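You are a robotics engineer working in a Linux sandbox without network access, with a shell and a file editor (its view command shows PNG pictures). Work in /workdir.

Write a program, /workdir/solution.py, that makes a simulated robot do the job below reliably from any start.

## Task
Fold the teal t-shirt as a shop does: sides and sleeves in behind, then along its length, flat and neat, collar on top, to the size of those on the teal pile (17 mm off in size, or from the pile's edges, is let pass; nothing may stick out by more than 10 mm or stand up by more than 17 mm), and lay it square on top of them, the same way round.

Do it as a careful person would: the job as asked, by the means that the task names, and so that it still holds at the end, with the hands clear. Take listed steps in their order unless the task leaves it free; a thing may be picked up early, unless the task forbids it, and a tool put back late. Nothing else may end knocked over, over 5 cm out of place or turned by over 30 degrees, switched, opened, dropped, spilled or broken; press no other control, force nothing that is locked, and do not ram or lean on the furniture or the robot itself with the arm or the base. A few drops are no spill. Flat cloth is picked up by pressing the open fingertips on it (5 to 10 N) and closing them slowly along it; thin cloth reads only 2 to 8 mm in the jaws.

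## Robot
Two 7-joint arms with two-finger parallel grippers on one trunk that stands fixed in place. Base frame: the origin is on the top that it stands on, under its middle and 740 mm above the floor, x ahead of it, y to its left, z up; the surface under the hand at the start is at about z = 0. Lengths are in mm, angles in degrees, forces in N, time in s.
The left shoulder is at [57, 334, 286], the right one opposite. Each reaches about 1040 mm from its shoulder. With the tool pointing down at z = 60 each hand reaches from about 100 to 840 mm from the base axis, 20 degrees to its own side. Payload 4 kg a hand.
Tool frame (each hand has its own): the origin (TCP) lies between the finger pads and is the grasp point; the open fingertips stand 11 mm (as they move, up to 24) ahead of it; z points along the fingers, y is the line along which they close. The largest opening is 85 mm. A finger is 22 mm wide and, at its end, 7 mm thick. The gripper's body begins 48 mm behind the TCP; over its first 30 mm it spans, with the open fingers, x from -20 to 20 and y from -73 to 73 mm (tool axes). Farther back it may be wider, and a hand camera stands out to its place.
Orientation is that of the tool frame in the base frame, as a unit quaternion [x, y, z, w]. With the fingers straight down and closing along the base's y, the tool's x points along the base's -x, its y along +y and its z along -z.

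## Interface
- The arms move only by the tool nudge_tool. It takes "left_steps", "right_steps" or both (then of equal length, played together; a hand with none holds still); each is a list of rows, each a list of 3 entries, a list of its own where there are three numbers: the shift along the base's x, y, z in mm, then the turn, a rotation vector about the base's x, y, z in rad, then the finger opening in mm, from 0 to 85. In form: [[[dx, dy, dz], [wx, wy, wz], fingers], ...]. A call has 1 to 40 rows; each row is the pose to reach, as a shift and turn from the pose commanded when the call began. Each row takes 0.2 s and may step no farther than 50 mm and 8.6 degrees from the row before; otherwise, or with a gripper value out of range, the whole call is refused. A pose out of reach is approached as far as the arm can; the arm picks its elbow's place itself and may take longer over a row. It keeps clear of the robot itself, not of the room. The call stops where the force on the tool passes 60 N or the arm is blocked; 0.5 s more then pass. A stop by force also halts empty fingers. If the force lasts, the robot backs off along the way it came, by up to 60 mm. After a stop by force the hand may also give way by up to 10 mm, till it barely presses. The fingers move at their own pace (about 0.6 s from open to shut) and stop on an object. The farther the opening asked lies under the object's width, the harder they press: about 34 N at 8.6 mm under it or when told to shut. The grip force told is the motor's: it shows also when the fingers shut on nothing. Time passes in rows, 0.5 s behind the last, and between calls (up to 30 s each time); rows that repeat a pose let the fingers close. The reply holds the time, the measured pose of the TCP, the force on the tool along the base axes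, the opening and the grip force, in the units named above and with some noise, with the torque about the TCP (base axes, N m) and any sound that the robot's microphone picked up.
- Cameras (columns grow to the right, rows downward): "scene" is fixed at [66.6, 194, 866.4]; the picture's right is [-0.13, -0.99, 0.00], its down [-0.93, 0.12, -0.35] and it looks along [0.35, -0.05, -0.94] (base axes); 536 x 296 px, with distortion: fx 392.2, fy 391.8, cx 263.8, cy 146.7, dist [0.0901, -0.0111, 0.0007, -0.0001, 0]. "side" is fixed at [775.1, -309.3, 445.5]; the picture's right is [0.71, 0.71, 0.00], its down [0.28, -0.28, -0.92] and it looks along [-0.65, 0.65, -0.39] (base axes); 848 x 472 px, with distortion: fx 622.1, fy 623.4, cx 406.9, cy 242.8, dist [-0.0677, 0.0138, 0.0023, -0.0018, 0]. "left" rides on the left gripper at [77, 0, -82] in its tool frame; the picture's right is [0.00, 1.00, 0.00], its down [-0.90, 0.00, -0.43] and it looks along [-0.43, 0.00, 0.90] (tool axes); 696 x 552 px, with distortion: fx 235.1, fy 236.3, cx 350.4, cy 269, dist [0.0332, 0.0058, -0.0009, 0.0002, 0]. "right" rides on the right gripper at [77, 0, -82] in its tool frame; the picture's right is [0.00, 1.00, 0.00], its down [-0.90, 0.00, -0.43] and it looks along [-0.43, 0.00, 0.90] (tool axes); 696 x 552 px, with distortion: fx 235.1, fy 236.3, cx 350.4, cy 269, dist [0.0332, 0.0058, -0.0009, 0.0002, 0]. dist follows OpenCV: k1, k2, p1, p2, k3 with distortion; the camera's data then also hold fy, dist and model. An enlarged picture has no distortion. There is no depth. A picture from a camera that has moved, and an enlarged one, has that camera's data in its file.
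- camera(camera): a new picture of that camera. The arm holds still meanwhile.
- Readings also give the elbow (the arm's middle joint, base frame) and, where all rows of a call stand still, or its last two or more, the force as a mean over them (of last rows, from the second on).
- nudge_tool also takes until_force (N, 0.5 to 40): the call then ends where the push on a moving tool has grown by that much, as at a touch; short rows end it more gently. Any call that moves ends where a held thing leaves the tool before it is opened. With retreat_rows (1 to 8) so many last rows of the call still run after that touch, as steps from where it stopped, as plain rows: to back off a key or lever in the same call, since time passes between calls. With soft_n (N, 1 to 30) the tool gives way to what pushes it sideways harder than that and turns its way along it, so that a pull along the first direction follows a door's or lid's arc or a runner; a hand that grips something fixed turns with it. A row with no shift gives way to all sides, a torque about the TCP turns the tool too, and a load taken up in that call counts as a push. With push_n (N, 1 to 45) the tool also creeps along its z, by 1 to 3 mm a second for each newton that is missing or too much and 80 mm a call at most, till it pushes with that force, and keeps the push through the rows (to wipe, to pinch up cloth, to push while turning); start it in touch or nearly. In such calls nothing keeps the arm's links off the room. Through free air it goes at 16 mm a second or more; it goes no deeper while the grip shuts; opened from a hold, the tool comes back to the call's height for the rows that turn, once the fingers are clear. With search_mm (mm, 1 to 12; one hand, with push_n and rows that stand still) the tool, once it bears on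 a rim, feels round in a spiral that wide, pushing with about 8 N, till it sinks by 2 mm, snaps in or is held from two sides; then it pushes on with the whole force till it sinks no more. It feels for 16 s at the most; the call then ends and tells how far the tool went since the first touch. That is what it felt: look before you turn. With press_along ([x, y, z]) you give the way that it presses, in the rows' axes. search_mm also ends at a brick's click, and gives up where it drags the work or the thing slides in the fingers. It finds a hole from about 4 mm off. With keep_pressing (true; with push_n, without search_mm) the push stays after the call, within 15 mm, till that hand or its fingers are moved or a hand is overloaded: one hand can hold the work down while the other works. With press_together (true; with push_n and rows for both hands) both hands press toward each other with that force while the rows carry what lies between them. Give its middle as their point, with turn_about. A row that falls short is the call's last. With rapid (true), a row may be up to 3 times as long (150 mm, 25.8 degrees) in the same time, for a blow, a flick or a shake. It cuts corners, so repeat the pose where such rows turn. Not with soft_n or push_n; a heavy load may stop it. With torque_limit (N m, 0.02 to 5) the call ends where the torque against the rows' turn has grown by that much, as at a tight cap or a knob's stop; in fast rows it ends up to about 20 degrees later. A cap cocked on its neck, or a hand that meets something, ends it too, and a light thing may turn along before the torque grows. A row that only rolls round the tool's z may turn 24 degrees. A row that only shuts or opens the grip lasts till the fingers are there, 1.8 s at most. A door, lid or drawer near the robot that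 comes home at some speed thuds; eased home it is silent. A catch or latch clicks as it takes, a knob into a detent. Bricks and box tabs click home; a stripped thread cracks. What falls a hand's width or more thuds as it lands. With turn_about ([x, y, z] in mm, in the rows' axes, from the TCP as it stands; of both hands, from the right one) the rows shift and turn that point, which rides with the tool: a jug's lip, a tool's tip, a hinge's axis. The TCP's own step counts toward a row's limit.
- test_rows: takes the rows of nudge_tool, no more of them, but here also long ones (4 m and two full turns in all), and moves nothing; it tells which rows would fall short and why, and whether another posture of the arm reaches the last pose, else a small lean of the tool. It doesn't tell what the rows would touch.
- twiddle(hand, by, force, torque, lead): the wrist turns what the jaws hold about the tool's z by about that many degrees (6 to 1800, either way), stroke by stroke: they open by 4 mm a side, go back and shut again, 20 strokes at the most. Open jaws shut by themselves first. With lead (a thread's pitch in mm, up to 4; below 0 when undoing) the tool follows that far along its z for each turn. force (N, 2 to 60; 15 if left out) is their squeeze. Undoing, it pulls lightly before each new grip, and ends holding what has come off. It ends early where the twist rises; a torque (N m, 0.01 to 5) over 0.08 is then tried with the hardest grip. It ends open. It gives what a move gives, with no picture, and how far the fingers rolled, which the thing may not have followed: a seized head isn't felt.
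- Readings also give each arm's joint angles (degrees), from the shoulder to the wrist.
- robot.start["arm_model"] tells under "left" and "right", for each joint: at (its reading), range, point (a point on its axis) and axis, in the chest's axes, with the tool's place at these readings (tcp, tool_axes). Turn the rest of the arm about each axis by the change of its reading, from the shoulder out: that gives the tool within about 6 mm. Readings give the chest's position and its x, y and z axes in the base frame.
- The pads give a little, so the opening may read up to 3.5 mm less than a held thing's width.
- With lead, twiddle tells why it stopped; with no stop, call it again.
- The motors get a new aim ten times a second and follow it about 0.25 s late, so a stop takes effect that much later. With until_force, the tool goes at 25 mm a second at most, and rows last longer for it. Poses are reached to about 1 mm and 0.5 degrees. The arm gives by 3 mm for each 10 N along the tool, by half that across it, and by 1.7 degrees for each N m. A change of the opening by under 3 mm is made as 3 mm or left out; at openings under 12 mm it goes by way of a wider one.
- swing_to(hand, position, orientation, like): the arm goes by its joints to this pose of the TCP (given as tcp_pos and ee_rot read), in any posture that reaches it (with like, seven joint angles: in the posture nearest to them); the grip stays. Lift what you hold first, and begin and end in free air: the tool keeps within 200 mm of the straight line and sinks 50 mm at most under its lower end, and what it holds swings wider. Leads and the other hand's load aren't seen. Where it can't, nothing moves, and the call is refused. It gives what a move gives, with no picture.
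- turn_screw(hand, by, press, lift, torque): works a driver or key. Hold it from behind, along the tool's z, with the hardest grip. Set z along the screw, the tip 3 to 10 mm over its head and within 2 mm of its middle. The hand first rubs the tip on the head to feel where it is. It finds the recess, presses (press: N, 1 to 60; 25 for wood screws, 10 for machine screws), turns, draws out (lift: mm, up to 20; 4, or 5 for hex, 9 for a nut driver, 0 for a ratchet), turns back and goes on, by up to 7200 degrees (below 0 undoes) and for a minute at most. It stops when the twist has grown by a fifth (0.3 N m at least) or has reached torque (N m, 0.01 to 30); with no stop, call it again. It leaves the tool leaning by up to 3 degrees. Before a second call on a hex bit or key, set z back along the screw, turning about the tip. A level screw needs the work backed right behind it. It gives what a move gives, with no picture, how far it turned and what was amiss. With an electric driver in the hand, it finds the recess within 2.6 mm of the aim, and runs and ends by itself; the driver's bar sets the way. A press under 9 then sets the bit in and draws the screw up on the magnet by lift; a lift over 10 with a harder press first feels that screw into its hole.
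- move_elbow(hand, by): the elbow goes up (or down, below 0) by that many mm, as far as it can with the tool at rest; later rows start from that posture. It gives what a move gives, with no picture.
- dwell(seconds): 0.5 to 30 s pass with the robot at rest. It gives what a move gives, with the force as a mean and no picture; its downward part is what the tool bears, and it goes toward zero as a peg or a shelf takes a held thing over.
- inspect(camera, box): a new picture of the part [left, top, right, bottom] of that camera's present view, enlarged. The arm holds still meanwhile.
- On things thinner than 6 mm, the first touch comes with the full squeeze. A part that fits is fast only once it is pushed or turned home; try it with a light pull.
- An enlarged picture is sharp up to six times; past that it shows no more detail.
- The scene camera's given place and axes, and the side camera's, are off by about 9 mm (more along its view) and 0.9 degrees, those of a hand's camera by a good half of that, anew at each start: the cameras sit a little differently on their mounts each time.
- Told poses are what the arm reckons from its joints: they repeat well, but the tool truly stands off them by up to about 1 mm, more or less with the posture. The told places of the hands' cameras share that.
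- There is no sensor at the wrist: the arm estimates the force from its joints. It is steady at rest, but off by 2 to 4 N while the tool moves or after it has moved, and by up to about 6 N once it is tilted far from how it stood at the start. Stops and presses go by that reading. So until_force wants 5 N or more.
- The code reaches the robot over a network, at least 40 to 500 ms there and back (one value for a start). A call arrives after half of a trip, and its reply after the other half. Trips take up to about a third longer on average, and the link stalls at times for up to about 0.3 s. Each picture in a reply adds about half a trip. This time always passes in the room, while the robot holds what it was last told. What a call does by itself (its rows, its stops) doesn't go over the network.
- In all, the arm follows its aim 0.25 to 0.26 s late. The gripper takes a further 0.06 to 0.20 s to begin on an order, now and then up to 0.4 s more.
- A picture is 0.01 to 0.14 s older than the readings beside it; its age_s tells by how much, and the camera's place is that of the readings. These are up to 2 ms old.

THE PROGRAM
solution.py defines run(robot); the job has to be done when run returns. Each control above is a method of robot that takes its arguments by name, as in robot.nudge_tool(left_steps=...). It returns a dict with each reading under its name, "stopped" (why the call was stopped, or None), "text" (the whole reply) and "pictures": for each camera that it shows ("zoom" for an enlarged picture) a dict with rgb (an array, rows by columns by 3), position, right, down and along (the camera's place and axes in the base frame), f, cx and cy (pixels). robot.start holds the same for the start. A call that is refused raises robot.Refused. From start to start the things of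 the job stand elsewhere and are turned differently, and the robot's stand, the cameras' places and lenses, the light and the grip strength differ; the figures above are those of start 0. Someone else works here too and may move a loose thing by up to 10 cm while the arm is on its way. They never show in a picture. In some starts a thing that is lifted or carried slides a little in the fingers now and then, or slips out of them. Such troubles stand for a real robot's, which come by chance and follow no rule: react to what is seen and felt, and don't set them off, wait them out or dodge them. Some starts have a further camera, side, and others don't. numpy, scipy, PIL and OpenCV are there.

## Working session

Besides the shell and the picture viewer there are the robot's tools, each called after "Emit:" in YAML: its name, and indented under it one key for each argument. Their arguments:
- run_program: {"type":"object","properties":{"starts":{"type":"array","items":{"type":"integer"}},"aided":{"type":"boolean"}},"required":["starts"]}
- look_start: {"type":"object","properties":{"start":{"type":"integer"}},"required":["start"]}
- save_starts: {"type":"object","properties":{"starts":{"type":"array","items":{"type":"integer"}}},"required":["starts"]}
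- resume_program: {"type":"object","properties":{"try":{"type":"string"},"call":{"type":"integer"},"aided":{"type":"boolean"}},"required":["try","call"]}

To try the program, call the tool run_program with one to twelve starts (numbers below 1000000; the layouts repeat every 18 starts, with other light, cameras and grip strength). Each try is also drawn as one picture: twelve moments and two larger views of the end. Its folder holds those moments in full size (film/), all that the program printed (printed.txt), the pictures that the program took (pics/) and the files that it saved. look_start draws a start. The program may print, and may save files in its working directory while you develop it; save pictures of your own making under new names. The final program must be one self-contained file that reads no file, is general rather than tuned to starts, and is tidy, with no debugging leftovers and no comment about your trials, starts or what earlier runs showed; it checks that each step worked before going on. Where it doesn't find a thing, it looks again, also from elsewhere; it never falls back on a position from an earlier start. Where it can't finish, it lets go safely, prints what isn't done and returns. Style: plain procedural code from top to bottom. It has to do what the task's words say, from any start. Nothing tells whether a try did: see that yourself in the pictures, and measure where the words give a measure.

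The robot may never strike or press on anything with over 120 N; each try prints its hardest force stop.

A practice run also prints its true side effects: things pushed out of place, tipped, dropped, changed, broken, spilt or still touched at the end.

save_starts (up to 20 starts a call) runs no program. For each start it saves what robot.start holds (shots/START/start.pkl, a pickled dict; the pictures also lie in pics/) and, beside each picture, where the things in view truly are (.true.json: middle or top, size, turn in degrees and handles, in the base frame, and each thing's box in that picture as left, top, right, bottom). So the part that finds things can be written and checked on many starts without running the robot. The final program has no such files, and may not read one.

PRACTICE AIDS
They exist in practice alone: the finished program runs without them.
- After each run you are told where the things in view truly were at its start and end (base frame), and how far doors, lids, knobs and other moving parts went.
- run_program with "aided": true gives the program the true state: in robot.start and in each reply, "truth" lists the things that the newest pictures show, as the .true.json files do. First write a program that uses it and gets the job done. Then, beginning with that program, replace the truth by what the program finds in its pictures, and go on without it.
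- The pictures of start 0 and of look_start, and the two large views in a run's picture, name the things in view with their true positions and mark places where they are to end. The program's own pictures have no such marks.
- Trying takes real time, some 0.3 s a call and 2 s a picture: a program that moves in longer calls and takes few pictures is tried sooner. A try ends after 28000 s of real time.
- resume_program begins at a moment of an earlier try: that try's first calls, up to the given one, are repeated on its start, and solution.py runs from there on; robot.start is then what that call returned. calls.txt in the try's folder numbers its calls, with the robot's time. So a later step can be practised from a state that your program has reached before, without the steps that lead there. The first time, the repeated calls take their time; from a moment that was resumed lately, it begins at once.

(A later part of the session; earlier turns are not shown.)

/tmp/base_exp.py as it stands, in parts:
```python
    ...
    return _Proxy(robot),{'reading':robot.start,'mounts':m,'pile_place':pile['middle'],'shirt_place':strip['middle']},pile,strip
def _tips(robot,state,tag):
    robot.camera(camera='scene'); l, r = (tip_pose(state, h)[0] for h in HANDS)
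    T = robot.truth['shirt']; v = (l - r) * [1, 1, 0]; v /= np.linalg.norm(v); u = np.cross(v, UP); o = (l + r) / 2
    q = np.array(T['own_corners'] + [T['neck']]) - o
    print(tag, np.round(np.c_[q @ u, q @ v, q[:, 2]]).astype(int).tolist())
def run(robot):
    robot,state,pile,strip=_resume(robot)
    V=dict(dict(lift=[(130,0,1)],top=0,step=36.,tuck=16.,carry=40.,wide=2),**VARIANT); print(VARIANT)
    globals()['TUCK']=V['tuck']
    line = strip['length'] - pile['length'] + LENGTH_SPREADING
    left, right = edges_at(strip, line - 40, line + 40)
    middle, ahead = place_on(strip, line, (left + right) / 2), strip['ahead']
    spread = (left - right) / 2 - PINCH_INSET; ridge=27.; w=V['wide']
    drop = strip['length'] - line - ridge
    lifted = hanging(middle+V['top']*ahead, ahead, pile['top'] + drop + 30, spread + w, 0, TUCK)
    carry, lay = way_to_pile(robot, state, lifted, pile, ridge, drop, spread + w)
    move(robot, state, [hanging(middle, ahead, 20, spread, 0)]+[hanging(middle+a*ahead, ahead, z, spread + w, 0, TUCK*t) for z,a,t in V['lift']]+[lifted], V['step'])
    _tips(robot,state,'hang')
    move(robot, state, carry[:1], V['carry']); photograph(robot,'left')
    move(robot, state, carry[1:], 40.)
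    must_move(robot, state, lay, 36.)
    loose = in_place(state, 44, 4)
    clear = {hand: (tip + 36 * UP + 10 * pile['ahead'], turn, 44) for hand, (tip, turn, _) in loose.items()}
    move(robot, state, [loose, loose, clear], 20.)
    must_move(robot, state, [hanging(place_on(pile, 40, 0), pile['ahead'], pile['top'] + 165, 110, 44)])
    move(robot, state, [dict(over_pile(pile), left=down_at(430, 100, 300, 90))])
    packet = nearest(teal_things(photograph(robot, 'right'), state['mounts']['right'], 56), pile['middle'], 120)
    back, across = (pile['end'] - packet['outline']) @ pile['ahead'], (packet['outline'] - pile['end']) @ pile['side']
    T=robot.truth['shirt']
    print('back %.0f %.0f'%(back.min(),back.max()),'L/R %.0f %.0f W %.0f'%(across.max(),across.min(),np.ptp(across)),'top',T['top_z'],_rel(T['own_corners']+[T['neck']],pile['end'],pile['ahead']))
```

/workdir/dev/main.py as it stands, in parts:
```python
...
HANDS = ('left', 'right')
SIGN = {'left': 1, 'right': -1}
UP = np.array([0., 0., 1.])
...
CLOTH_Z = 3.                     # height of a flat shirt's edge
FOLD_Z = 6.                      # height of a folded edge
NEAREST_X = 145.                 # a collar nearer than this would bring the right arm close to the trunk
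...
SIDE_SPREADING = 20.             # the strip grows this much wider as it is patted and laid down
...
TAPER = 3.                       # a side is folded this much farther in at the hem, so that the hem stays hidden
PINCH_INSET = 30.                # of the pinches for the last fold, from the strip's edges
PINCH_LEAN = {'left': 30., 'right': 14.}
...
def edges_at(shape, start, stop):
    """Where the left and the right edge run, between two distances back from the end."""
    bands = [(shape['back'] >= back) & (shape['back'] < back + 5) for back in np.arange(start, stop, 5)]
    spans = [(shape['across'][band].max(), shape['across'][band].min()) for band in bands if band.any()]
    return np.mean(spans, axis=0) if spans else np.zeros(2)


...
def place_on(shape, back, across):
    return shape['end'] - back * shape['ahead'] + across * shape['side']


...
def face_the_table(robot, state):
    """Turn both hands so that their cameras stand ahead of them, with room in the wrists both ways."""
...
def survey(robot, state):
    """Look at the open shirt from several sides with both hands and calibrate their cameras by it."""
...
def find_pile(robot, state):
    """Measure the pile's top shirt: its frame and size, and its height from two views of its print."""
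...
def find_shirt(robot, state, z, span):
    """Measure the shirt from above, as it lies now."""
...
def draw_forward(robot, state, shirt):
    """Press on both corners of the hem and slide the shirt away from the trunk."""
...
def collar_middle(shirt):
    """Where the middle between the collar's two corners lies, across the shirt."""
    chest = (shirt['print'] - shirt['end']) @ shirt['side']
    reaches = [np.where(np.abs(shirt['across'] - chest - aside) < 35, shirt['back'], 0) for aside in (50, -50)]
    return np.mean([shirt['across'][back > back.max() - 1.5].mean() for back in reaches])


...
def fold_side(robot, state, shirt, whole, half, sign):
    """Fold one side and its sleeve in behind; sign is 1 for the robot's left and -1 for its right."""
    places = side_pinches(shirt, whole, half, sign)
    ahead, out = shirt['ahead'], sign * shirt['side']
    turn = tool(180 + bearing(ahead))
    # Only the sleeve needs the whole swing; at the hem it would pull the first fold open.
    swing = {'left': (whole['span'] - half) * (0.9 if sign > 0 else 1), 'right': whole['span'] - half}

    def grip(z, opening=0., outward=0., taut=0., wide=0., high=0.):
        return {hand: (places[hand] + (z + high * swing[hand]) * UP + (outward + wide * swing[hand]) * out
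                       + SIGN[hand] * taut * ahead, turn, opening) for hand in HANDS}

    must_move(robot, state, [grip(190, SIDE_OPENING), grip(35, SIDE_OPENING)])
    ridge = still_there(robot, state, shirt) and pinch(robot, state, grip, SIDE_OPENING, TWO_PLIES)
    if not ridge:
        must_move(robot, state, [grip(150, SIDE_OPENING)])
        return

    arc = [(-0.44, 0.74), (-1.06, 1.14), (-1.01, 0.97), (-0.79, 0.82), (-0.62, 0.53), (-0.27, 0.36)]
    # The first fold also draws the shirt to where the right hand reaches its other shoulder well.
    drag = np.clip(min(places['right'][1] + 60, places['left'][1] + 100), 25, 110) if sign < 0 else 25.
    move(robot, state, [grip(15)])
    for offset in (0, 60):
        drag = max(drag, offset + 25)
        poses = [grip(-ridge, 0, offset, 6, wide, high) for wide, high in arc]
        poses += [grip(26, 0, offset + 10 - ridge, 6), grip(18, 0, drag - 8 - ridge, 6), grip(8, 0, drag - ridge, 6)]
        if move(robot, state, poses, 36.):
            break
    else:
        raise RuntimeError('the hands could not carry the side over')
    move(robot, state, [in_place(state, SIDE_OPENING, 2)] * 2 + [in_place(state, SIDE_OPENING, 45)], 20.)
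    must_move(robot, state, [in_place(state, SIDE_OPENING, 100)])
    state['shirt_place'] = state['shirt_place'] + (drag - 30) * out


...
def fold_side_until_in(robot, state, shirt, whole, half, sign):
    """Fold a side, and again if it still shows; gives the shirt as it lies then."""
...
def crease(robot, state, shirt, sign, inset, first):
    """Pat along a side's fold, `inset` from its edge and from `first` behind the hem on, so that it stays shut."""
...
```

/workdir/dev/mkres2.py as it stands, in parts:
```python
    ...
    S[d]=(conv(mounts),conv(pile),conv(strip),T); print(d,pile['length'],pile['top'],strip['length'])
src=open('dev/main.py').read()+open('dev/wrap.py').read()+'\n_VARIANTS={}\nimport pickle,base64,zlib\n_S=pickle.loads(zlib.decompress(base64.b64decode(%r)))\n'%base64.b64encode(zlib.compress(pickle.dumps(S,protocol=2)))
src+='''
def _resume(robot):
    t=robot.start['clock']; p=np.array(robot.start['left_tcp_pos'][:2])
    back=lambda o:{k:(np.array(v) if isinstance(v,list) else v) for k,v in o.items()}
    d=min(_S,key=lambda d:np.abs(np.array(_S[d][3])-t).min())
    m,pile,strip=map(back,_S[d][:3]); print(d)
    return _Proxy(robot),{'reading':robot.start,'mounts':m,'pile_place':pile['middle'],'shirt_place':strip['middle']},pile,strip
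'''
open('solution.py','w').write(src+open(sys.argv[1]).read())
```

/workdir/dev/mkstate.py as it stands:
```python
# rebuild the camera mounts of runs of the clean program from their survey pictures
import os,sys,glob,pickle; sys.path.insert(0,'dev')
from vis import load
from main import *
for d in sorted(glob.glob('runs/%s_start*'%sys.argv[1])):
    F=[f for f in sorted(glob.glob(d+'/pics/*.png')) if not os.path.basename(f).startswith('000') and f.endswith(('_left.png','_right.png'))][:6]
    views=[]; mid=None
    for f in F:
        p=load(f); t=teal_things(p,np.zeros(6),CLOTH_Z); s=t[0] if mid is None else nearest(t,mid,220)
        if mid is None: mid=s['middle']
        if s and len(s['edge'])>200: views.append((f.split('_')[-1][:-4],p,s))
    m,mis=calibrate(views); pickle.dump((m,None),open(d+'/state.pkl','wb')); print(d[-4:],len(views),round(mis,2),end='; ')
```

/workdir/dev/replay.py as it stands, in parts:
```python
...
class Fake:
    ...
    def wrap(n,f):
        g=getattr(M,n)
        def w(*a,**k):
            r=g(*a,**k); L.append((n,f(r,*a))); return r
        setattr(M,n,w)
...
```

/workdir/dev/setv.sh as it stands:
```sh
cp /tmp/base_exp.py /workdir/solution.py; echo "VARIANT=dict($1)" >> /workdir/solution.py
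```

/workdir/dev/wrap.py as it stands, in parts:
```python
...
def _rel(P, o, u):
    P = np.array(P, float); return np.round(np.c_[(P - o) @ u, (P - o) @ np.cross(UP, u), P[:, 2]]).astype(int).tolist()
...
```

View /workdir/runs/054_start10816/film.png

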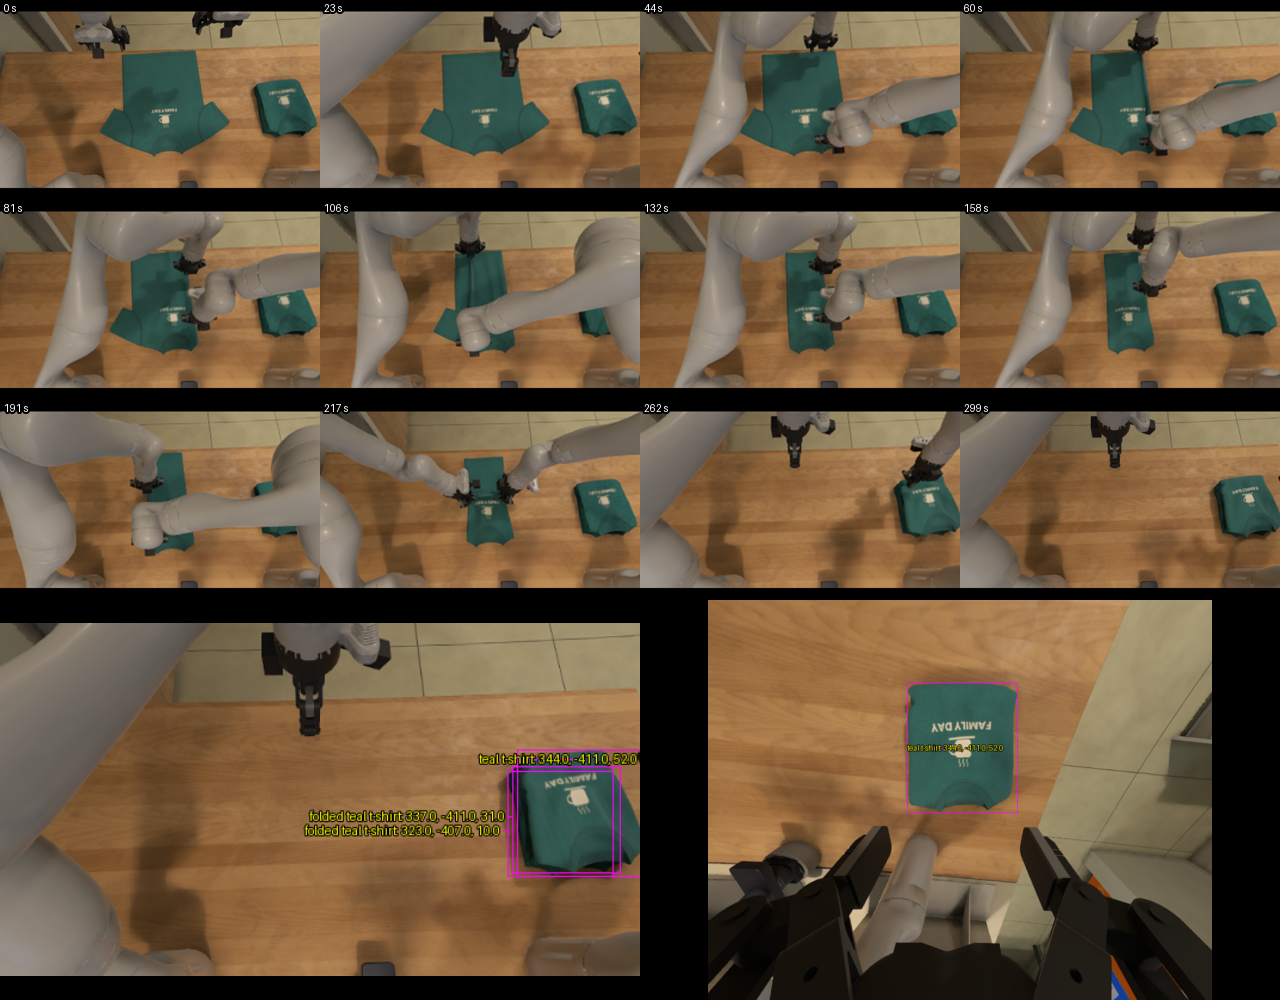

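```bash
cd /workdir && python3 - <<'E'
s=open('/tmp/base_exp.py').read()
open('/tmp/exp.py','w').write(s[s.index('def _tips'):].replace("dict(lift=[(130,0,1)]","dict(lift=[(130,0,1)]"))
E
python3 dev/mkres2.py /tmp/exp.py 054_start10816 053_start10800 040_start7238 && cp solution.py /tmp/base_exp.py && sh dev/setv.sh "tuck=19.,wide=1" && sed -n 78,84p runs/053_start10800/calls.txt
```

```text
054_start10816 220.9986052239339 37.94504301725755 429.2106723543566
053_start10800 221.63054695574365 37.8422905004079 434.0967692426894
040_start7238 220.8678674008556 37.15693294039812 435.78154901663385
78 208.4 s camera
79 210.4 s nudge_tool
80 211.7 s nudge_tool
81 218.4 s nudge_tool
82 218.6 s test_rows
83 221.1 s nudge_tool
84 223.8 s nudge_tool
```

Emit:
resume_program:
  try: "054_start10816"
  call: 81
  aided: true

```text
start 10816: the program ran to its end; ended at 237 s after 11 calls; force stops 0; side effects: none; picture: runs/055_start10816/film.png
truly, at the start (base frame, mm): teal t-shirt middle [381.0, 65.0, 2.0], its own corners (two of the hem, then the upper outer ends) [[619.0, -92.0, 2.0], [606.0, 240.0, 2.0], [256.0, 312.0, 3.0], [276.0, -192.0, 3.0]], the middle of its top edge [178.0, 57.0, 2.0], 100% lying open; folded teal t-shirt middle [337.0, -411.0, 31.0], turned 95.0 degrees; folded teal t-shirt middle [323.0, -407.0, 10.0], turned 92.0 degrees
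truly, at the end (base frame, mm): teal t-shirt middle [344.0, -411.0, 55.0], its own corners (two of the hem, then the upper outer ends) [[264.0, -425.0, 58.0], [246.0, -390.0, 49.0], [270.0, -443.0, 64.0], [283.0, -394.0, 57.0]], the middle of its top edge [241.0, -430.0, 43.0], 27% lying open; folded teal t-shirt middle [337.0, -411.0, 31.0], turned 95.0 degrees; folded teal t-shirt middle [323.0, -407.0, 10.0], turned 92.0 degrees
054_start10816
{'tuck': 19.0, 'wide': 1}
hang [[34, -10, -177], [26, 9, -184], [-12, -11, -156], [19, 9, -145], [-23, 2, -195]]
back -3 222 L/R 102 -105 W 207 top 78.0 [[-186, -6, 58], [-200, 30, 49], [-182, -25, 64], [-164, 23, 57], [-209, -9, 43]]
```

```bash
cd /workdir && sh dev/setv.sh "tuck=23.,wide=-1"
```

```text
(no output)
```

Emit:
resume_program:
  try: "054_start10816"
  call: 81
  aided: true

```text
start 10816: the program ran to its end; ended at 234 s after 11 calls; force stops 0; side effects: none; picture: runs/056_start10816/film.png
truly, at the start (base frame, mm): teal t-shirt middle [381.0, 65.0, 2.0], its own corners (two of the hem, then the upper outer ends) [[619.0, -92.0, 2.0], [606.0, 240.0, 2.0], [256.0, 312.0, 3.0], [276.0, -192.0, 3.0]], the middle of its top edge [178.0, 57.0, 2.0], 100% lying open; folded teal t-shirt middle [337.0, -411.0, 31.0], turned 95.0 degrees; folded teal t-shirt middle [323.0, -407.0, 10.0], turned 92.0 degrees
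truly, at the end (base frame, mm): teal t-shirt middle [344.0, -412.0, 54.0], its own corners (two of the hem, then the upper outer ends) [[258.0, -427.0, 51.0], [262.0, -398.0, 50.0], [272.0, -452.0, 58.0], [287.0, -389.0, 62.0]], the middle of its top edge [235.0, -433.0, 43.0], 27% lying open; folded teal t-shirt middle [337.0, -411.0, 31.0], turned 95.0 degrees; folded teal t-shirt middle [323.0, -407.0, 10.0], turned 92.0 degrees
054_start10816
{'tuck': 23.0, 'wide': -1}
hang [[39, -12, -174], [28, 5, -182], [-17, -12, -154], [16, 10, -144], [-23, 2, -193]]
back -3 225 L/R 98 -107 W 205 top 81.0 [[-192, -8, 51], [-185, 21, 50], [-181, -34, 58], [-159, 27, 62], [-215, -11, 43]]
```

```bash
cd /workdir; ls runs/055_start10816/pics runs/055_start10816/film | tr '\n' ' '; python3 - <<'E'
from PIL import Image
import glob
fs=[sorted(glob.glob('runs/055_start10816/pics/*_scene.png'))[-1],'runs/054_start10816/pics/110_left.png','runs/054_start10815/pics/110_left.png','runs/054_start10816/pics/098_left.png']
W=Image.new('RGB',(696*2,552*2))
for i,f in enumerate(fs):
    m=Image.open(f).convert('RGB')
    if i==0: m=m.crop((100,0,420,254)).resize((696,552),Image.BICUBIC)
    if i==3: m=m.crop((200,30,548,306)).resize((696,552),Image.BICUBIC)
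    W.paste(m,(696*(i%2),552*(i//2)))
W.save('/tmp/a.png')
E
```

```text
runs/055_start10816/film: 00_0s.png 01_23s.png 02_37s.png 03_60s.png 04_75s.png 05_95s.png 06_113s.png 07_140s.png 08_158s.png 09_191s.png 10_217s.png 11_237s.png  runs/055_start10816/pics: 110_scene.json 110_scene.png 112_left.json 112_left.png 119_right.json 119_right.png 
```

View /tmp/a.png

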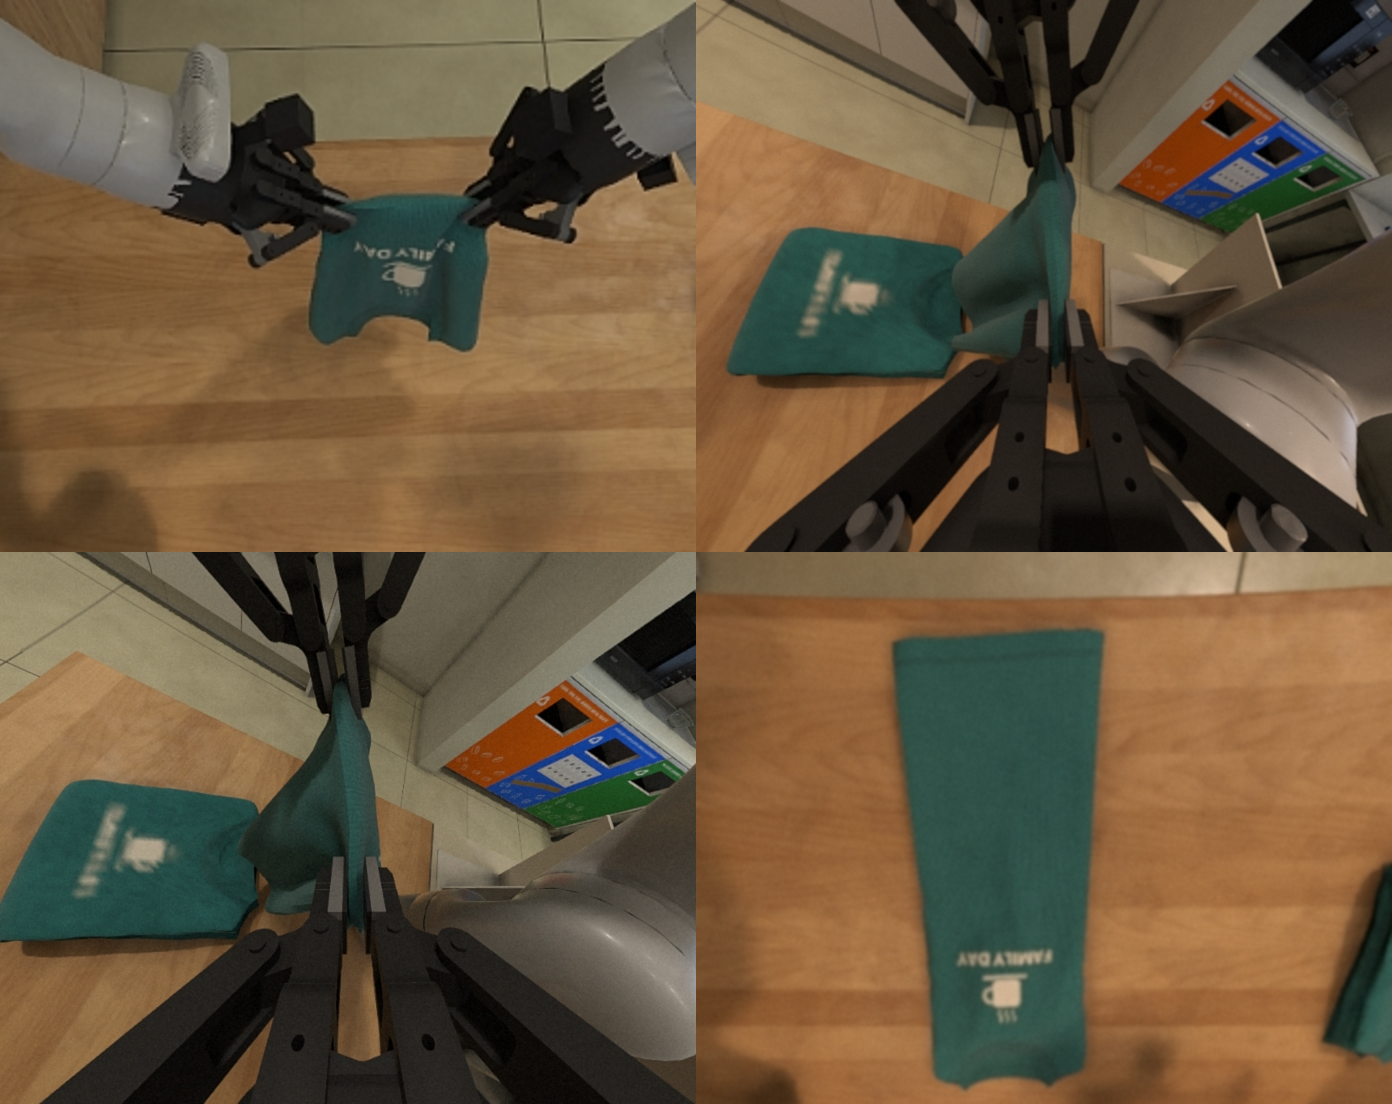

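```bash
cd /workdir && cp dev/main.py solution.py && cmp solution.py dev/main054.py
```

```text
(no output)
```

Emit:
run_program:
  starts: [252005,252006,252007,252008,252009,252010,252011,252012,252013,252014,252015,252016]

```text
start 252005: the program ran to its end; ended at 328 s after 111 calls; force stops 0; side effects: none; picture: runs/057_start252005/film.png
truly, at the start (base frame, mm): teal t-shirt middle [324.0, 143.0, 2.0], its own corners (two of the hem, then the upper outer ends) [[560.0, -17.0, 2.0], [550.0, 316.0, 2.0], [202.0, 391.0, 3.0], [219.0, -113.0, 2.0]], the middle of its top edge [121.0, 136.0, 2.0], 100% lying open; folded teal t-shirt middle [417.0, -292.0, 31.0], turned 85.0 degrees; folded teal t-shirt middle [408.0, -279.0, 10.0], turned 82.0 degrees
truly, at the end (base frame, mm): teal t-shirt middle [427.0, -294.0, 53.0], its own corners (two of the hem, then the upper outer ends) [[326.0, -279.0, 52.0], [333.0, -271.0, 54.0], [376.0, -354.0, 58.0], [387.0, -269.0, 50.0]], the middle of its top edge [320.0, -288.0, 55.0], 26% lying open; folded teal t-shirt middle [417.0, -292.0, 31.0], turned 85.0 degrees; folded teal t-shirt middle [408.0, -279.0, 10.0], turned 82.0 degrees
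The shirt is folded and lies square on the pile.

start 252006: the program ran to its end; ended at 363 s after 114 calls; force stops 0; side effects: none; picture: runs/057_start252006/film.png
truly, at the start (base frame, mm): teal t-shirt middle [320.0, 54.0, 2.0], its own corners (two of the hem, then the upper outer ends) [[568.0, -87.0, 2.0], [533.0, 244.0, 2.0], [179.0, 293.0, 3.0], [235.0, -208.0, 2.0]], the middle of its top edge [118.0, 33.0, 2.0], 100% lying open; folded teal t-shirt middle [312.0, -365.0, 31.0], turned 117.0 degrees; folded teal t-shirt middle [300.0, -360.0, 10.0], turned 114.0 degrees
truly, at the end (base frame, mm): teal t-shirt middle [320.0, -361.0, 52.0], its own corners (two of the hem, then the upper outer ends) [[232.0, -399.0, 52.0], [223.0, -390.0, 58.0], [305.0, -435.0, 56.0], [264.0, -350.0, 52.0]], the middle of its top edge [226.0, -414.0, 58.0], 27% lying open; folded teal t-shirt middle [312.0, -365.0, 31.0], turned 117.0 degrees; folded teal t-shirt middle [300.0, -360.0, 10.0], turned 114.0 degrees
The shirt is folded and lies square on the pile.

start 252007: the program ran to its end; ended at 304 s after 105 calls; force stops 0; side effects: none; picture: runs/057_start252007/film.png
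truly, at the start (base frame, mm): teal t-shirt middle [352.0, 103.0, 2.0], its own corners (two of the hem, then the upper outer ends) [[584.0, -63.0, 2.0], [583.0, 270.0, 2.0], [236.0, 354.0, 3.0], [238.0, -150.0, 3.0]], the middle of its top edge [149.0, 102.0, 2.0], 100% lying open; folded teal t-shirt middle [321.0, -362.0, 31.0], turned 61.0 degrees; folded teal t-shirt middle [318.0, -355.0, 10.0], turned 58.0 degrees
truly, at the end (base frame, mm): teal t-shirt middle [328.0, -369.0, 53.0], its own corners (two of the hem, then the upper outer ends) [[231.0, -335.0, 52.0], [250.0, -304.0, 52.0], [252.0, -390.0, 61.0], [280.0, -345.0, 47.0]], the middle of its top edge [230.0, -317.0, 51.0], 28% lying open; folded teal t-shirt middle [321.0, -362.0, 31.0], turned 61.0 degrees; folded teal t-shirt middle [318.0, -355.0, 10.0], turned 58.0 degrees
The shirt is folded and lies square on the pile.

start 252008: the program ran to its end; ended at 320 s after 111 calls; force stops 0; side effects: none; picture: runs/057_start252008/film.png
truly, at the start (base frame, mm): teal t-shirt middle [342.0, 27.0, 2.0], its own corners (two of the hem, then the upper outer ends) [[579.0, -131.0, 2.0], [567.0, 201.0, 2.0], [218.0, 275.0, 3.0], [234.0, -226.0, 4.0]], the middle of its top edge [139.0, 19.0, 2.0], 100% lying open; folded teal t-shirt middle [312.0, -354.0, 31.0], turned 76.0 degrees; folded teal t-shirt middle [304.0, -342.0, 10.0], turned 74.0 degrees
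truly, at the end (base frame, mm): teal t-shirt middle [321.0, -356.0, 52.0], its own corners (two of the hem, then the upper outer ends) [[226.0, -353.0, 44.0], [224.0, -304.0, 48.0], [256.0, -370.0, 61.0], [284.0, -331.0, 50.0]], the middle of its top edge [216.0, -339.0, 52.0], 28% lying open; folded teal t-shirt middle [312.0, -354.0, 31.0], turned 76.0 degrees; folded teal t-shirt middle [304.0, -342.0, 10.0], turned 74.0 degrees
The shirt is folded and lies square on the pile.

start 252009: the program ran to its end; ended at 322 s after 111 calls; force stops 0; side effects: none; picture: runs/057_start252009/film.png
truly, at the start (base frame, mm): teal t-shirt middle [299.0, 94.0, 2.0], its own corners (two of the hem, then the upper outer ends) [[538.0, -62.0, 2.0], [522.0, 271.0, 2.0], [173.0, 340.0, 3.0], [196.0, -164.0, 3.0]], the middle of its top edge [96.0, 84.0, 2.0], 100% lying open; folded teal t-shirt middle [338.0, -391.0, 31.0], turned 95.0 degrees; folded teal t-shirt middle [325.0, -388.0, 10.0], turned 93.0 degrees
truly, at the end (base frame, mm): teal t-shirt middle [349.0, -392.0, 53.0], its own corners (two of the hem, then the upper outer ends) [[255.0, -422.0, 49.0], [245.0, -391.0, 53.0], [311.0, -453.0, 57.0], [299.0, -396.0, 53.0]], the middle of its top edge [240.0, -400.0, 56.0], 26% lying open; folded teal t-shirt middle [338.0, -391.0, 31.0], turned 95.0 degrees; folded teal t-shirt middle [325.0, -388.0, 10.0], turned 93.0 degrees
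The shirt is folded and lies square on the pile.

start 252010: the program ran to its end; ended at 317 s after 111 calls; force stops 0; side effects: none; picture: runs/057_start252010/film.png
truly, at the start (base frame, mm): teal t-shirt middle [301.0, 79.0, 2.0], its own corners (two of the hem, then the upper outer ends) [[515.0, -109.0, 2.0], [547.0, 223.0, 2.0], [211.0, 342.0, 3.0], [162.0, -161.0, 3.0]], the middle of its top edge [99.0, 99.0, 2.0], 100% lying open; folded teal t-shirt middle [317.0, -398.0, 31.0], turned 102.0 degrees; folded teal t-shirt middle [303.0, -398.0, 10.0], turned 99.0 degrees
truly, at the end (base frame, mm): teal t-shirt middle [326.0, -396.0, 52.0], its own corners (two of the hem, then the upper outer ends) [[234.0, -422.0, 44.0], [218.0, -393.0, 48.0], [292.0, -463.0, 57.0], [277.0, -382.0, 52.0]], the middle of its top edge [219.0, -418.0, 52.0], 28% lying open; folded teal t-shirt middle [317.0, -398.0, 31.0], turned 102.0 degrees; folded teal t-shirt middle [303.0, -398.0, 10.0], turned 99.0 degrees
The shirt is folded and lies square on the pile.

start 252011: the program ran to its end; ended at 288 s after 105 calls; force stops 0; side effects: none; picture: runs/057_start252011/film.png
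truly, at the start (base frame, mm): teal t-shirt middle [370.0, 96.0, 2.0], its own corners (two of the hem, then the upper outer ends) [[611.0, -57.0, 2.0], [592.0, 276.0, 2.0], [241.0, 342.0, 3.0], [270.0, -162.0, 3.0]], the middle of its top edge [167.0, 85.0, 2.0], 100% lying open; folded teal t-shirt middle [342.0, -350.0, 31.0], turned 94.0 degrees; folded teal t-shirt middle [328.0, -345.0, 10.0], turned 91.0 degrees
truly, at the end (base frame, mm): teal t-shirt middle [350.0, -347.0, 53.0], its own corners (two of the hem, then the upper outer ends) [[259.0, -356.0, 49.0], [248.0, -335.0, 51.0], [276.0, -389.0, 60.0], [301.0, -337.0, 52.0]], the middle of its top edge [242.0, -355.0, 56.0], 28% lying open; folded teal t-shirt middle [342.0, -350.0, 31.0], turned 94.0 degrees; folded teal t-shirt middle [328.0, -345.0, 10.0], turned 91.0 degrees
Not done as asked: the shirt lies on the pile, but its width is +18 mm off the pile's

start 252012: the program ran to its end; ended at 297 s after 105 calls; force stops 0; side effects: none; picture: runs/057_start252012/film.png
truly, at the start (base frame, mm): teal t-shirt middle [355.0, 99.0, 2.0], its own corners (two of the hem, then the upper outer ends) [[605.0, -38.0, 2.0], [565.0, 292.0, 2.0], [212.0, 336.0, 2.0], [272.0, -165.0, 3.0]], the middle of its top edge [154.0, 75.0, 2.0], 100% lying open; folded teal t-shirt middle [339.0, -390.0, 31.0], turned 92.0 degrees; folded teal t-shirt middle [328.0, -383.0, 10.0], turned 89.0 degrees
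truly, at the end (base frame, mm): teal t-shirt middle [349.0, -390.0, 53.0], its own corners (two of the hem, then the upper outer ends) [[252.0, -399.0, 48.0], [246.0, -375.0, 52.0], [305.0, -448.0, 57.0], [300.0, -376.0, 57.0]], the middle of its top edge [241.0, -384.0, 56.0], 27% lying open; folded teal t-shirt middle [339.0, -390.0, 31.0], turned 92.0 degrees; folded teal t-shirt middle [328.0, -383.0, 10.0], turned 89.0 degrees
The shirt is folded and lies square on the pile.

start 252013: the program ran to its end; ended at 289 s after 105 calls; force stops 0; side effects: none; picture: runs/057_start252013/film.png
truly, at the start (base frame, mm): teal t-shirt middle [361.0, 96.0, 2.0], its own corners (two of the hem, then the upper outer ends) [[607.0, -47.0, 2.0], [575.0, 284.0, 2.0], [223.0, 337.0, 3.0], [271.0, -166.0, 3.0]], the middle of its top edge [159.0, 77.0, 2.0], 100% lying open; folded teal t-shirt middle [328.0, -420.0, 31.0], turned 91.0 degrees; folded teal t-shirt middle [317.0, -412.0, 10.0], turned 89.0 degrees
truly, at the end (base frame, mm): teal t-shirt middle [336.0, -418.0, 52.0], its own corners (two of the hem, then the upper outer ends) [[236.0, -431.0, 50.0], [236.0, -407.0, 51.0], [274.0, -463.0, 57.0], [297.0, -388.0, 53.0]], the middle of its top edge [230.0, -416.0, 56.0], 27% lying open; folded teal t-shirt middle [328.0, -420.0, 31.0], turned 91.0 degrees; folded teal t-shirt middle [317.0, -412.0, 10.0], turned 89.0 degrees
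The shirt is folded and lies square on the pile.

start 252014: the program ran to its end; ended at 297 s after 111 calls; force stops 0; side effects: none; picture: runs/057_start252014/film.png
truly, at the start (base frame, mm): teal t-shirt middle [344.0, 73.0, 2.0], its own corners (two of the hem, then the upper outer ends) [[584.0, -81.0, 2.0], [566.0, 251.0, 2.0], [216.0, 318.0, 3.0], [243.0, -186.0, 3.0]], the middle of its top edge [141.0, 62.0, 2.0], 100% lying open; folded teal t-shirt middle [378.0, -401.0, 31.0], turned 122.0 degrees; folded teal t-shirt middle [366.0, -397.0, 10.0], turned 119.0 degrees
truly, at the end (base frame, mm): teal t-shirt middle [386.0, -397.0, 53.0], its own corners (two of the hem, then the upper outer ends) [[299.0, -454.0, 50.0], [288.0, -432.0, 47.0], [387.0, -475.0, 56.0], [344.0, -415.0, 48.0]], the middle of its top edge [295.0, -455.0, 52.0], 27% lying open; folded teal t-shirt middle [378.0, -401.0, 31.0], turned 122.0 degrees; folded teal t-shirt middle [366.0, -397.0, 10.0], turned 119.0 degrees
The shirt is folded and lies square on the pile.

start 252015: the program ran to its end; ended at 320 s after 105 calls; force stops 0; side effects: none; picture: runs/057_start252015/film.png
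truly, at the start (base frame, mm): teal t-shirt middle [386.0, 96.0, 2.0], its own corners (two of the hem, then the upper outer ends) [[623.0, -64.0, 2.0], [612.0, 269.0, 2.0], [264.0, 344.0, 3.0], [279.0, -160.0, 3.0]], the middle of its top edge [183.0, 89.0, 2.0], 100% lying open; folded teal t-shirt middle [390.0, -340.0, 31.0], turned 104.0 degrees; folded teal t-shirt middle [377.0, -341.0, 10.0], turned 101.0 degrees
truly, at the end (base frame, mm): teal t-shirt middle [397.0, -336.0, 53.0], its own corners (two of the hem, then the upper outer ends) [[304.0, -375.0, 45.0], [288.0, -343.0, 51.0], [352.0, -393.0, 58.0], [361.0, -326.0, 59.0]], the middle of its top edge [291.0, -350.0, 56.0], 28% lying open; folded teal t-shirt middle [390.0, -340.0, 31.0], turned 104.0 degrees; folded teal t-shirt middle [377.0, -341.0, 10.0], turned 101.0 degrees
The shirt is folded and lies square on the pile.

start 252016: the program ran to its end; ended at 295 s after 105 calls; force stops 0; side effects: none; picture: runs/057_start252016/film.png
truly, at the start (base frame, mm): teal t-shirt middle [381.0, 65.0, 2.0], its own corners (two of the hem, then the upper outer ends) [[619.0, -92.0, 2.0], [606.0, 240.0, 2.0], [256.0, 312.0, 3.0], [276.0, -192.0, 3.0]], the middle of its top edge [178.0, 57.0, 2.0], 100% lying open; folded teal t-shirt middle [337.0, -411.0, 31.0], turned 95.0 degrees; folded teal t-shirt middle [323.0, -407.0, 10.0], turned 92.0 degrees
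truly, at the end (base frame, mm): teal t-shirt middle [347.0, -411.0, 54.0], its own corners (two of the hem, then the upper outer ends) [[250.0, -420.0, 47.0], [250.0, -410.0, 56.0], [316.0, -484.0, 57.0], [294.0, -418.0, 55.0]], the middle of its top edge [237.0, -418.0, 50.0], 25% lying open; folded teal t-shirt middle [337.0, -411.0, 31.0], turned 95.0 degrees; folded teal t-shirt middle [323.0, -407.0, 10.0], turned 92.0 degrees
The shirt is folded and lies square on the pile.
```

```bash
cd /workdir; python3 dev/mkstate.py 057; echo; python3 dev/extent.py 057; python3 dev/final_view.py /tmp/f.png 057; python3 dev/stripw.py 057
```

```text
2005 6 0.0; 2006 6 0.0; 2007 6 0.0; 2008 6 0.0; 2009 6 0.01; 2010 6 0.0; 2011 6 0.0; 2012 6 0.0; 2013 6 0.0; 2014 6 0.0; 2015 6 0.0; 2016 6 0.0; 
252005   114  -115  -104    94   -94   229   189   166   177   188     2     0
252006   116  -120  -107    97  -103   236   200   169   183   199     0    -3
252007   120  -120  -106    95   -99   240   194   176   183   193    -3    -2
252008   115  -119  -102   103  -100   234   203   181   190   203     0     1
252009   119  -123  -106    92   -92   242   185   172   181   184     1     0
252010   116  -126  -108    99  -104   242   204   178   189   203     0    -3
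252011   119  -124  -108   107   -99   243   206   172   189   205    -1     4
252012   118  -119  -105   101   -97   237   198   174   186   194     0     3
252013   114  -122  -105   105   -98   237   203   173   190   200     4     5
252014   116  -118  -104    89   -97   234   186   172   178   186     1    -4
252015   116  -120  -106   104   -96   236   200   176   190   200     2     4
252016   118  -121  -103    88   -90   239   178   170   173   177    -2    -1
        fold  tips  neck  left right     L     W    wF    wM    wS    cF    cS
   057   117  -121  -105    98   -98   237   195   173   184   194     0     0
    sd   1.7   2.8   1.7   6.0   4.0   3.7   8.6   3.9   5.6   8.5   1.7   3.0
252005    86    88    84    89    87   162   166   165   167   176   189   188     0
252006    89    90    82    91    88   165   165   165   170   180   200   199    -3
252007    89    88    86    91    85   175   174   175   174   175   194   193    -2
252008    88    93    84    93    88   171   173   177   175   182   203   203     1
252009    88    90    84    88    92   173   173   170   171   179   185   184     0
252010    89    96    84    97    88   175   172   175   174   184   204   203    -3
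252011    87    94    85    97    86   175   175   174   173   183   206   205     4
252012    85    94    83    95    87   171   169   170   172   182   198   194     3
252013    88    92    83    97    85   171   173   172   171   181   203   200     5
252014    88    89    86    89    88   169   169   171   171   178   186   186    -4
252015    91    96    83    97    85   173   174   174   173   183   200   200     4
252016    89    87    86    87    88   172   171   173   170   175   178   177    -1
        r1    r2    l2    r3    l3    wH  w110    wF  w290    wS     W    fS    cS
mean    88    91    84    93    87   171   171   172   172   180   196   194     0
  sd   1.5   3.1   1.4   3.7   1.9   3.8   3.2   3.6   2.1   3.0   8.6   8.5   3.0
corW -0.01  0.80 -0.53  0.90 -0.50  0.24  0.30  0.24  0.52  0.81  1.00  0.99  0.43
```

View /tmp/f.png

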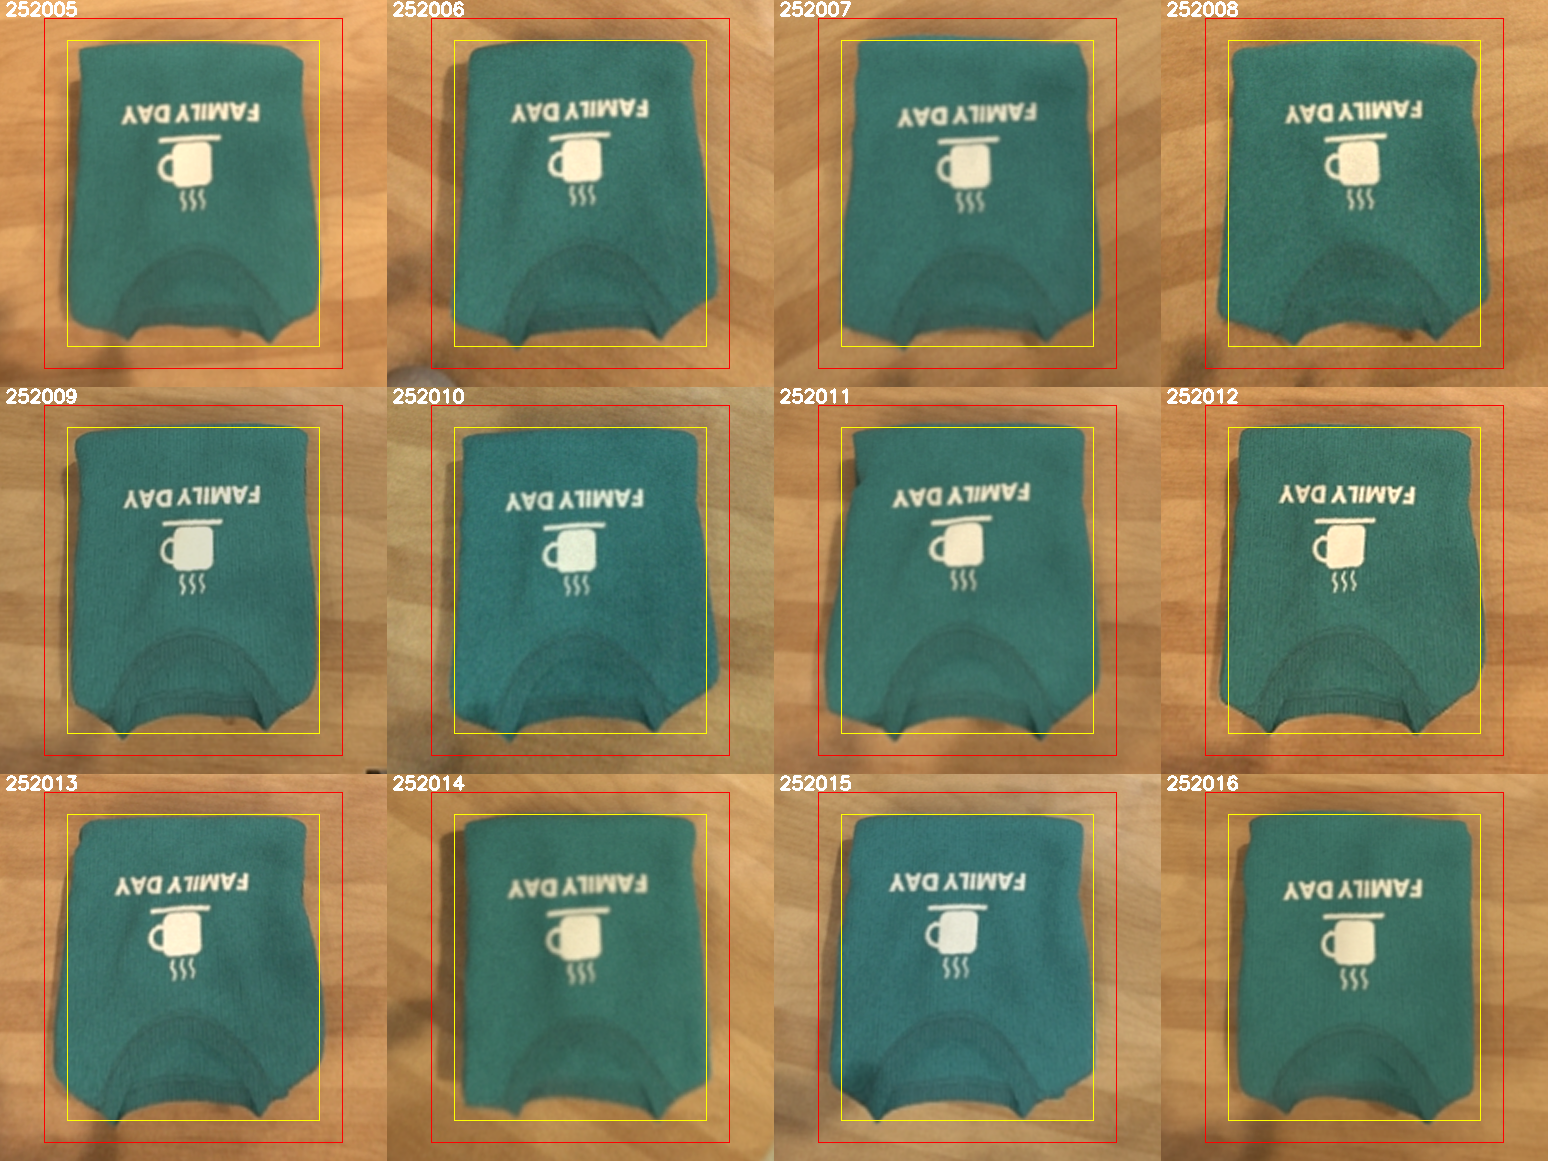

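```bash
cd /workdir && python3 - <<'E'
s=open('dev/main.py').read()
s=s.replace('''    def grip(z, opening=0., outward=0., taut=0., wide=0., high=0.):
        return {hand: (places[hand] + (z + high * swing[hand]) * UP + (outward + wide * swing[hand]) * out
                       + SIGN[hand] * taut * ahead, turn, opening) for hand in HANDS}
''','''    # At the shoulder the second fold is drawn less far at the end, for the same reason.
    lag = {'left': 0., 'right': SHOULDER_LAG if sign > 0 else 0.}

    def grip(z, opening=0., outward=0., taut=0., wide=0., high=0., lagging=False):
        return {hand: (places[hand] + (z + high * swing[hand]) * UP + SIGN[hand] * taut * ahead
                       + (outward + wide * swing[hand] - lagging * lag[hand]) * out, turn, opening) for hand in HANDS}
''')
s=s.replace('''pull the first fold open.
    swing = {'left': (whole['span'] - half) * (0.9 if sign > 0 else 1), 'right': whole['span'] - half}

''','''pull the first fold open.
    swing = {'left': (whole['span'] - half) * (0.9 if sign > 0 else 1), 'right': whole['span'] - half}
''')
s=s.replace('''        poses += [grip(26, 0, offset + 10 - ridge, 6), grip(18, 0, drag - 8 - ridge, 6), grip(8, 0, drag - ridge, 6)]
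''','''        poses += [grip(z, 0, way - ridge, 6, lagging=True) for z, way in ((26, offset + 10), (18, drag - 8), (8, drag))]
''')
s=s.replace("PINCH_INSET = 30. ","SHOULDER_LAG = 15.               # the second side fold ends this much farther in at the shoulder than at the hem\nPINCH_INSET = 30. ")
open('dev/lag.py','w').write(s)
open('solution.py','w').write(s+open('dev/wrap.py').read()+'''
_VARIANTS={}
def _sh(tag,robot,st):
    cm=collar_middle(st); L=st['length']; l,r=edges_at(st,L-70,L-45); T=robot.truth['shirt']
    print(tag,'r %.0f l %.0f'%(cm-r,l-cm),'w',[round(np.ptp(edges_at(st,x,x+20))) for x in (10,110,205,290,365)],'L %.0f'%L,'top',T['top_z'],_rel(T['own_corners'],place_on(st,0,cm),st['ahead']))
def _run(robot):
    state={'reading':robot.start}
    face_the_table(robot,state); survey(robot,state); pile=find_pile(robot,state)
    shirt = find_shirt(robot, state, CLOTH_Z, 0.5)
    for _ in range(2):
        if shirt['outline'][:, 0].min() < NEAREST_X - 15:
            draw_forward(robot, state, shirt)
            shirt = find_shirt(robot, state, CLOTH_Z, 0.5)
    whole = {'half': np.ptp(edges_at(shirt, 20, 150)) / 2, 'span': np.ptp(shirt['across']) / 2}
    half = (pile['width'] - SIDE_SPREADING) / 2
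    shirt = fold_side_until_in(robot, state, shirt, whole, half, -1)
    crease(robot, state, shirt, -1, 8, 14)
    shirt=find_shirt(robot, state, FOLD_Z, 0.5); _sh('first',robot,shirt)
    strip = fold_side_until_in(robot, state, shirt, whole, half, 1); _sh('second',robot,strip)
''')
E
diff dev/main.py dev/lag.py; awk 'length>120' dev/lag.py; grep -h find_shirt runs/052_start9002/log.txt | cut -c1-250
```

```text
29a30
> SHOULDER_LAG = 15.               # the second side fold ends this much farther in at the shoulder than at the hem
490a492,493
>     # At the shoulder the second fold is drawn less far at the end, for the same reason.
>     lag = {'left': 0., 'right': SHOULDER_LAG if sign > 0 else 0.}
492,494c495,497
<     def grip(z, opening=0., outward=0., taut=0., wide=0., high=0.):
<         return {hand: (places[hand] + (z + high * swing[hand]) * UP + (outward + wide * swing[hand]) * out
<                        + SIGN[hand] * taut * ahead, turn, opening) for hand in HANDS}
---
>     def grip(z, opening=0., outward=0., taut=0., wide=0., high=0., lagging=False):
>         return {hand: (places[hand] + (z + high * swing[hand]) * UP + SIGN[hand] * taut * ahead
>                        + (outward + wide * swing[hand] - lagging * lag[hand]) * out, turn, opening) for hand in HANDS}
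509c512
<         poses += [grip(26, 0, offset + 10 - ridge, 6), grip(18, 0, drag - 8 - ridge, 6), grip(8, 0, drag - ridge, 6)]
---
>         poses += [grip(z, 0, way - ridge, 6, lagging=True) for z, way in ((26, offset + 10), (18, drag - 8), (8, drag))]
## find_shirt ([567.5, 41.7, -8.9, 446.6, 1.0], 'widths', [331.7, 331.6, 395.3], 'print', -1.2, ([[0, -165, 2], [-1, 168, 2], [-346, 254, 3], [-346, -251, 3], [-434, 1, 2]], 8.0))
## find_shirt ([603.0, 41.3, -8.9, 447.2, 1.0], 'widths', [331.7, 331.9, 396.4], 'print', -1.2, ([[-1, -164, 2], [-1, 169, 2], [-348, 254, 3], [-347, -250, 2], [-435, 2, 2]], 7.0))
## find_shirt ([596.9, 18.5, -7.8, 439.5, 1.0], 'widths', [233.2, 248.3, 272.8], 'print', -39.0, ([[-9, -49, 2], [5, 118, 3], [-338, 215, 2], [-346, 24, 1], [-429, -37, 2]], 24.0))
## find_shirt ([595.2, 12.2, -8.9, 437.8, 1.0], 'widths', [244.8, 252.0, 279.4], 'print', -39.8, ([[-9, -50, 2], [4, 124, 4], [-342, 213, 2], [-346, 23, 1], [-426, -40, 2]], 17.0))
## find_shirt ([593.5, -13.0, -10.5, 439.9, 1.0], 'widths', [168.0, 170.2, 181.3], 'print', 0.1, ([[-4, -18, 2], [-5, 6, 2], [-351, -68, 8], [-347, 61, 1], [-429, 2, 2]], 24.0))
## find_shirt ([591.6, -15.5, -10.8, 435.1, 1.0], 'widths', [173.9, 175.8, 184.8], 'print', 3.5, ([[-5, -16, 2], [-3, 9, 2], [-349, -67, 5], [-345, 62, 1], [-424, 4, 2]], 17.0))
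```

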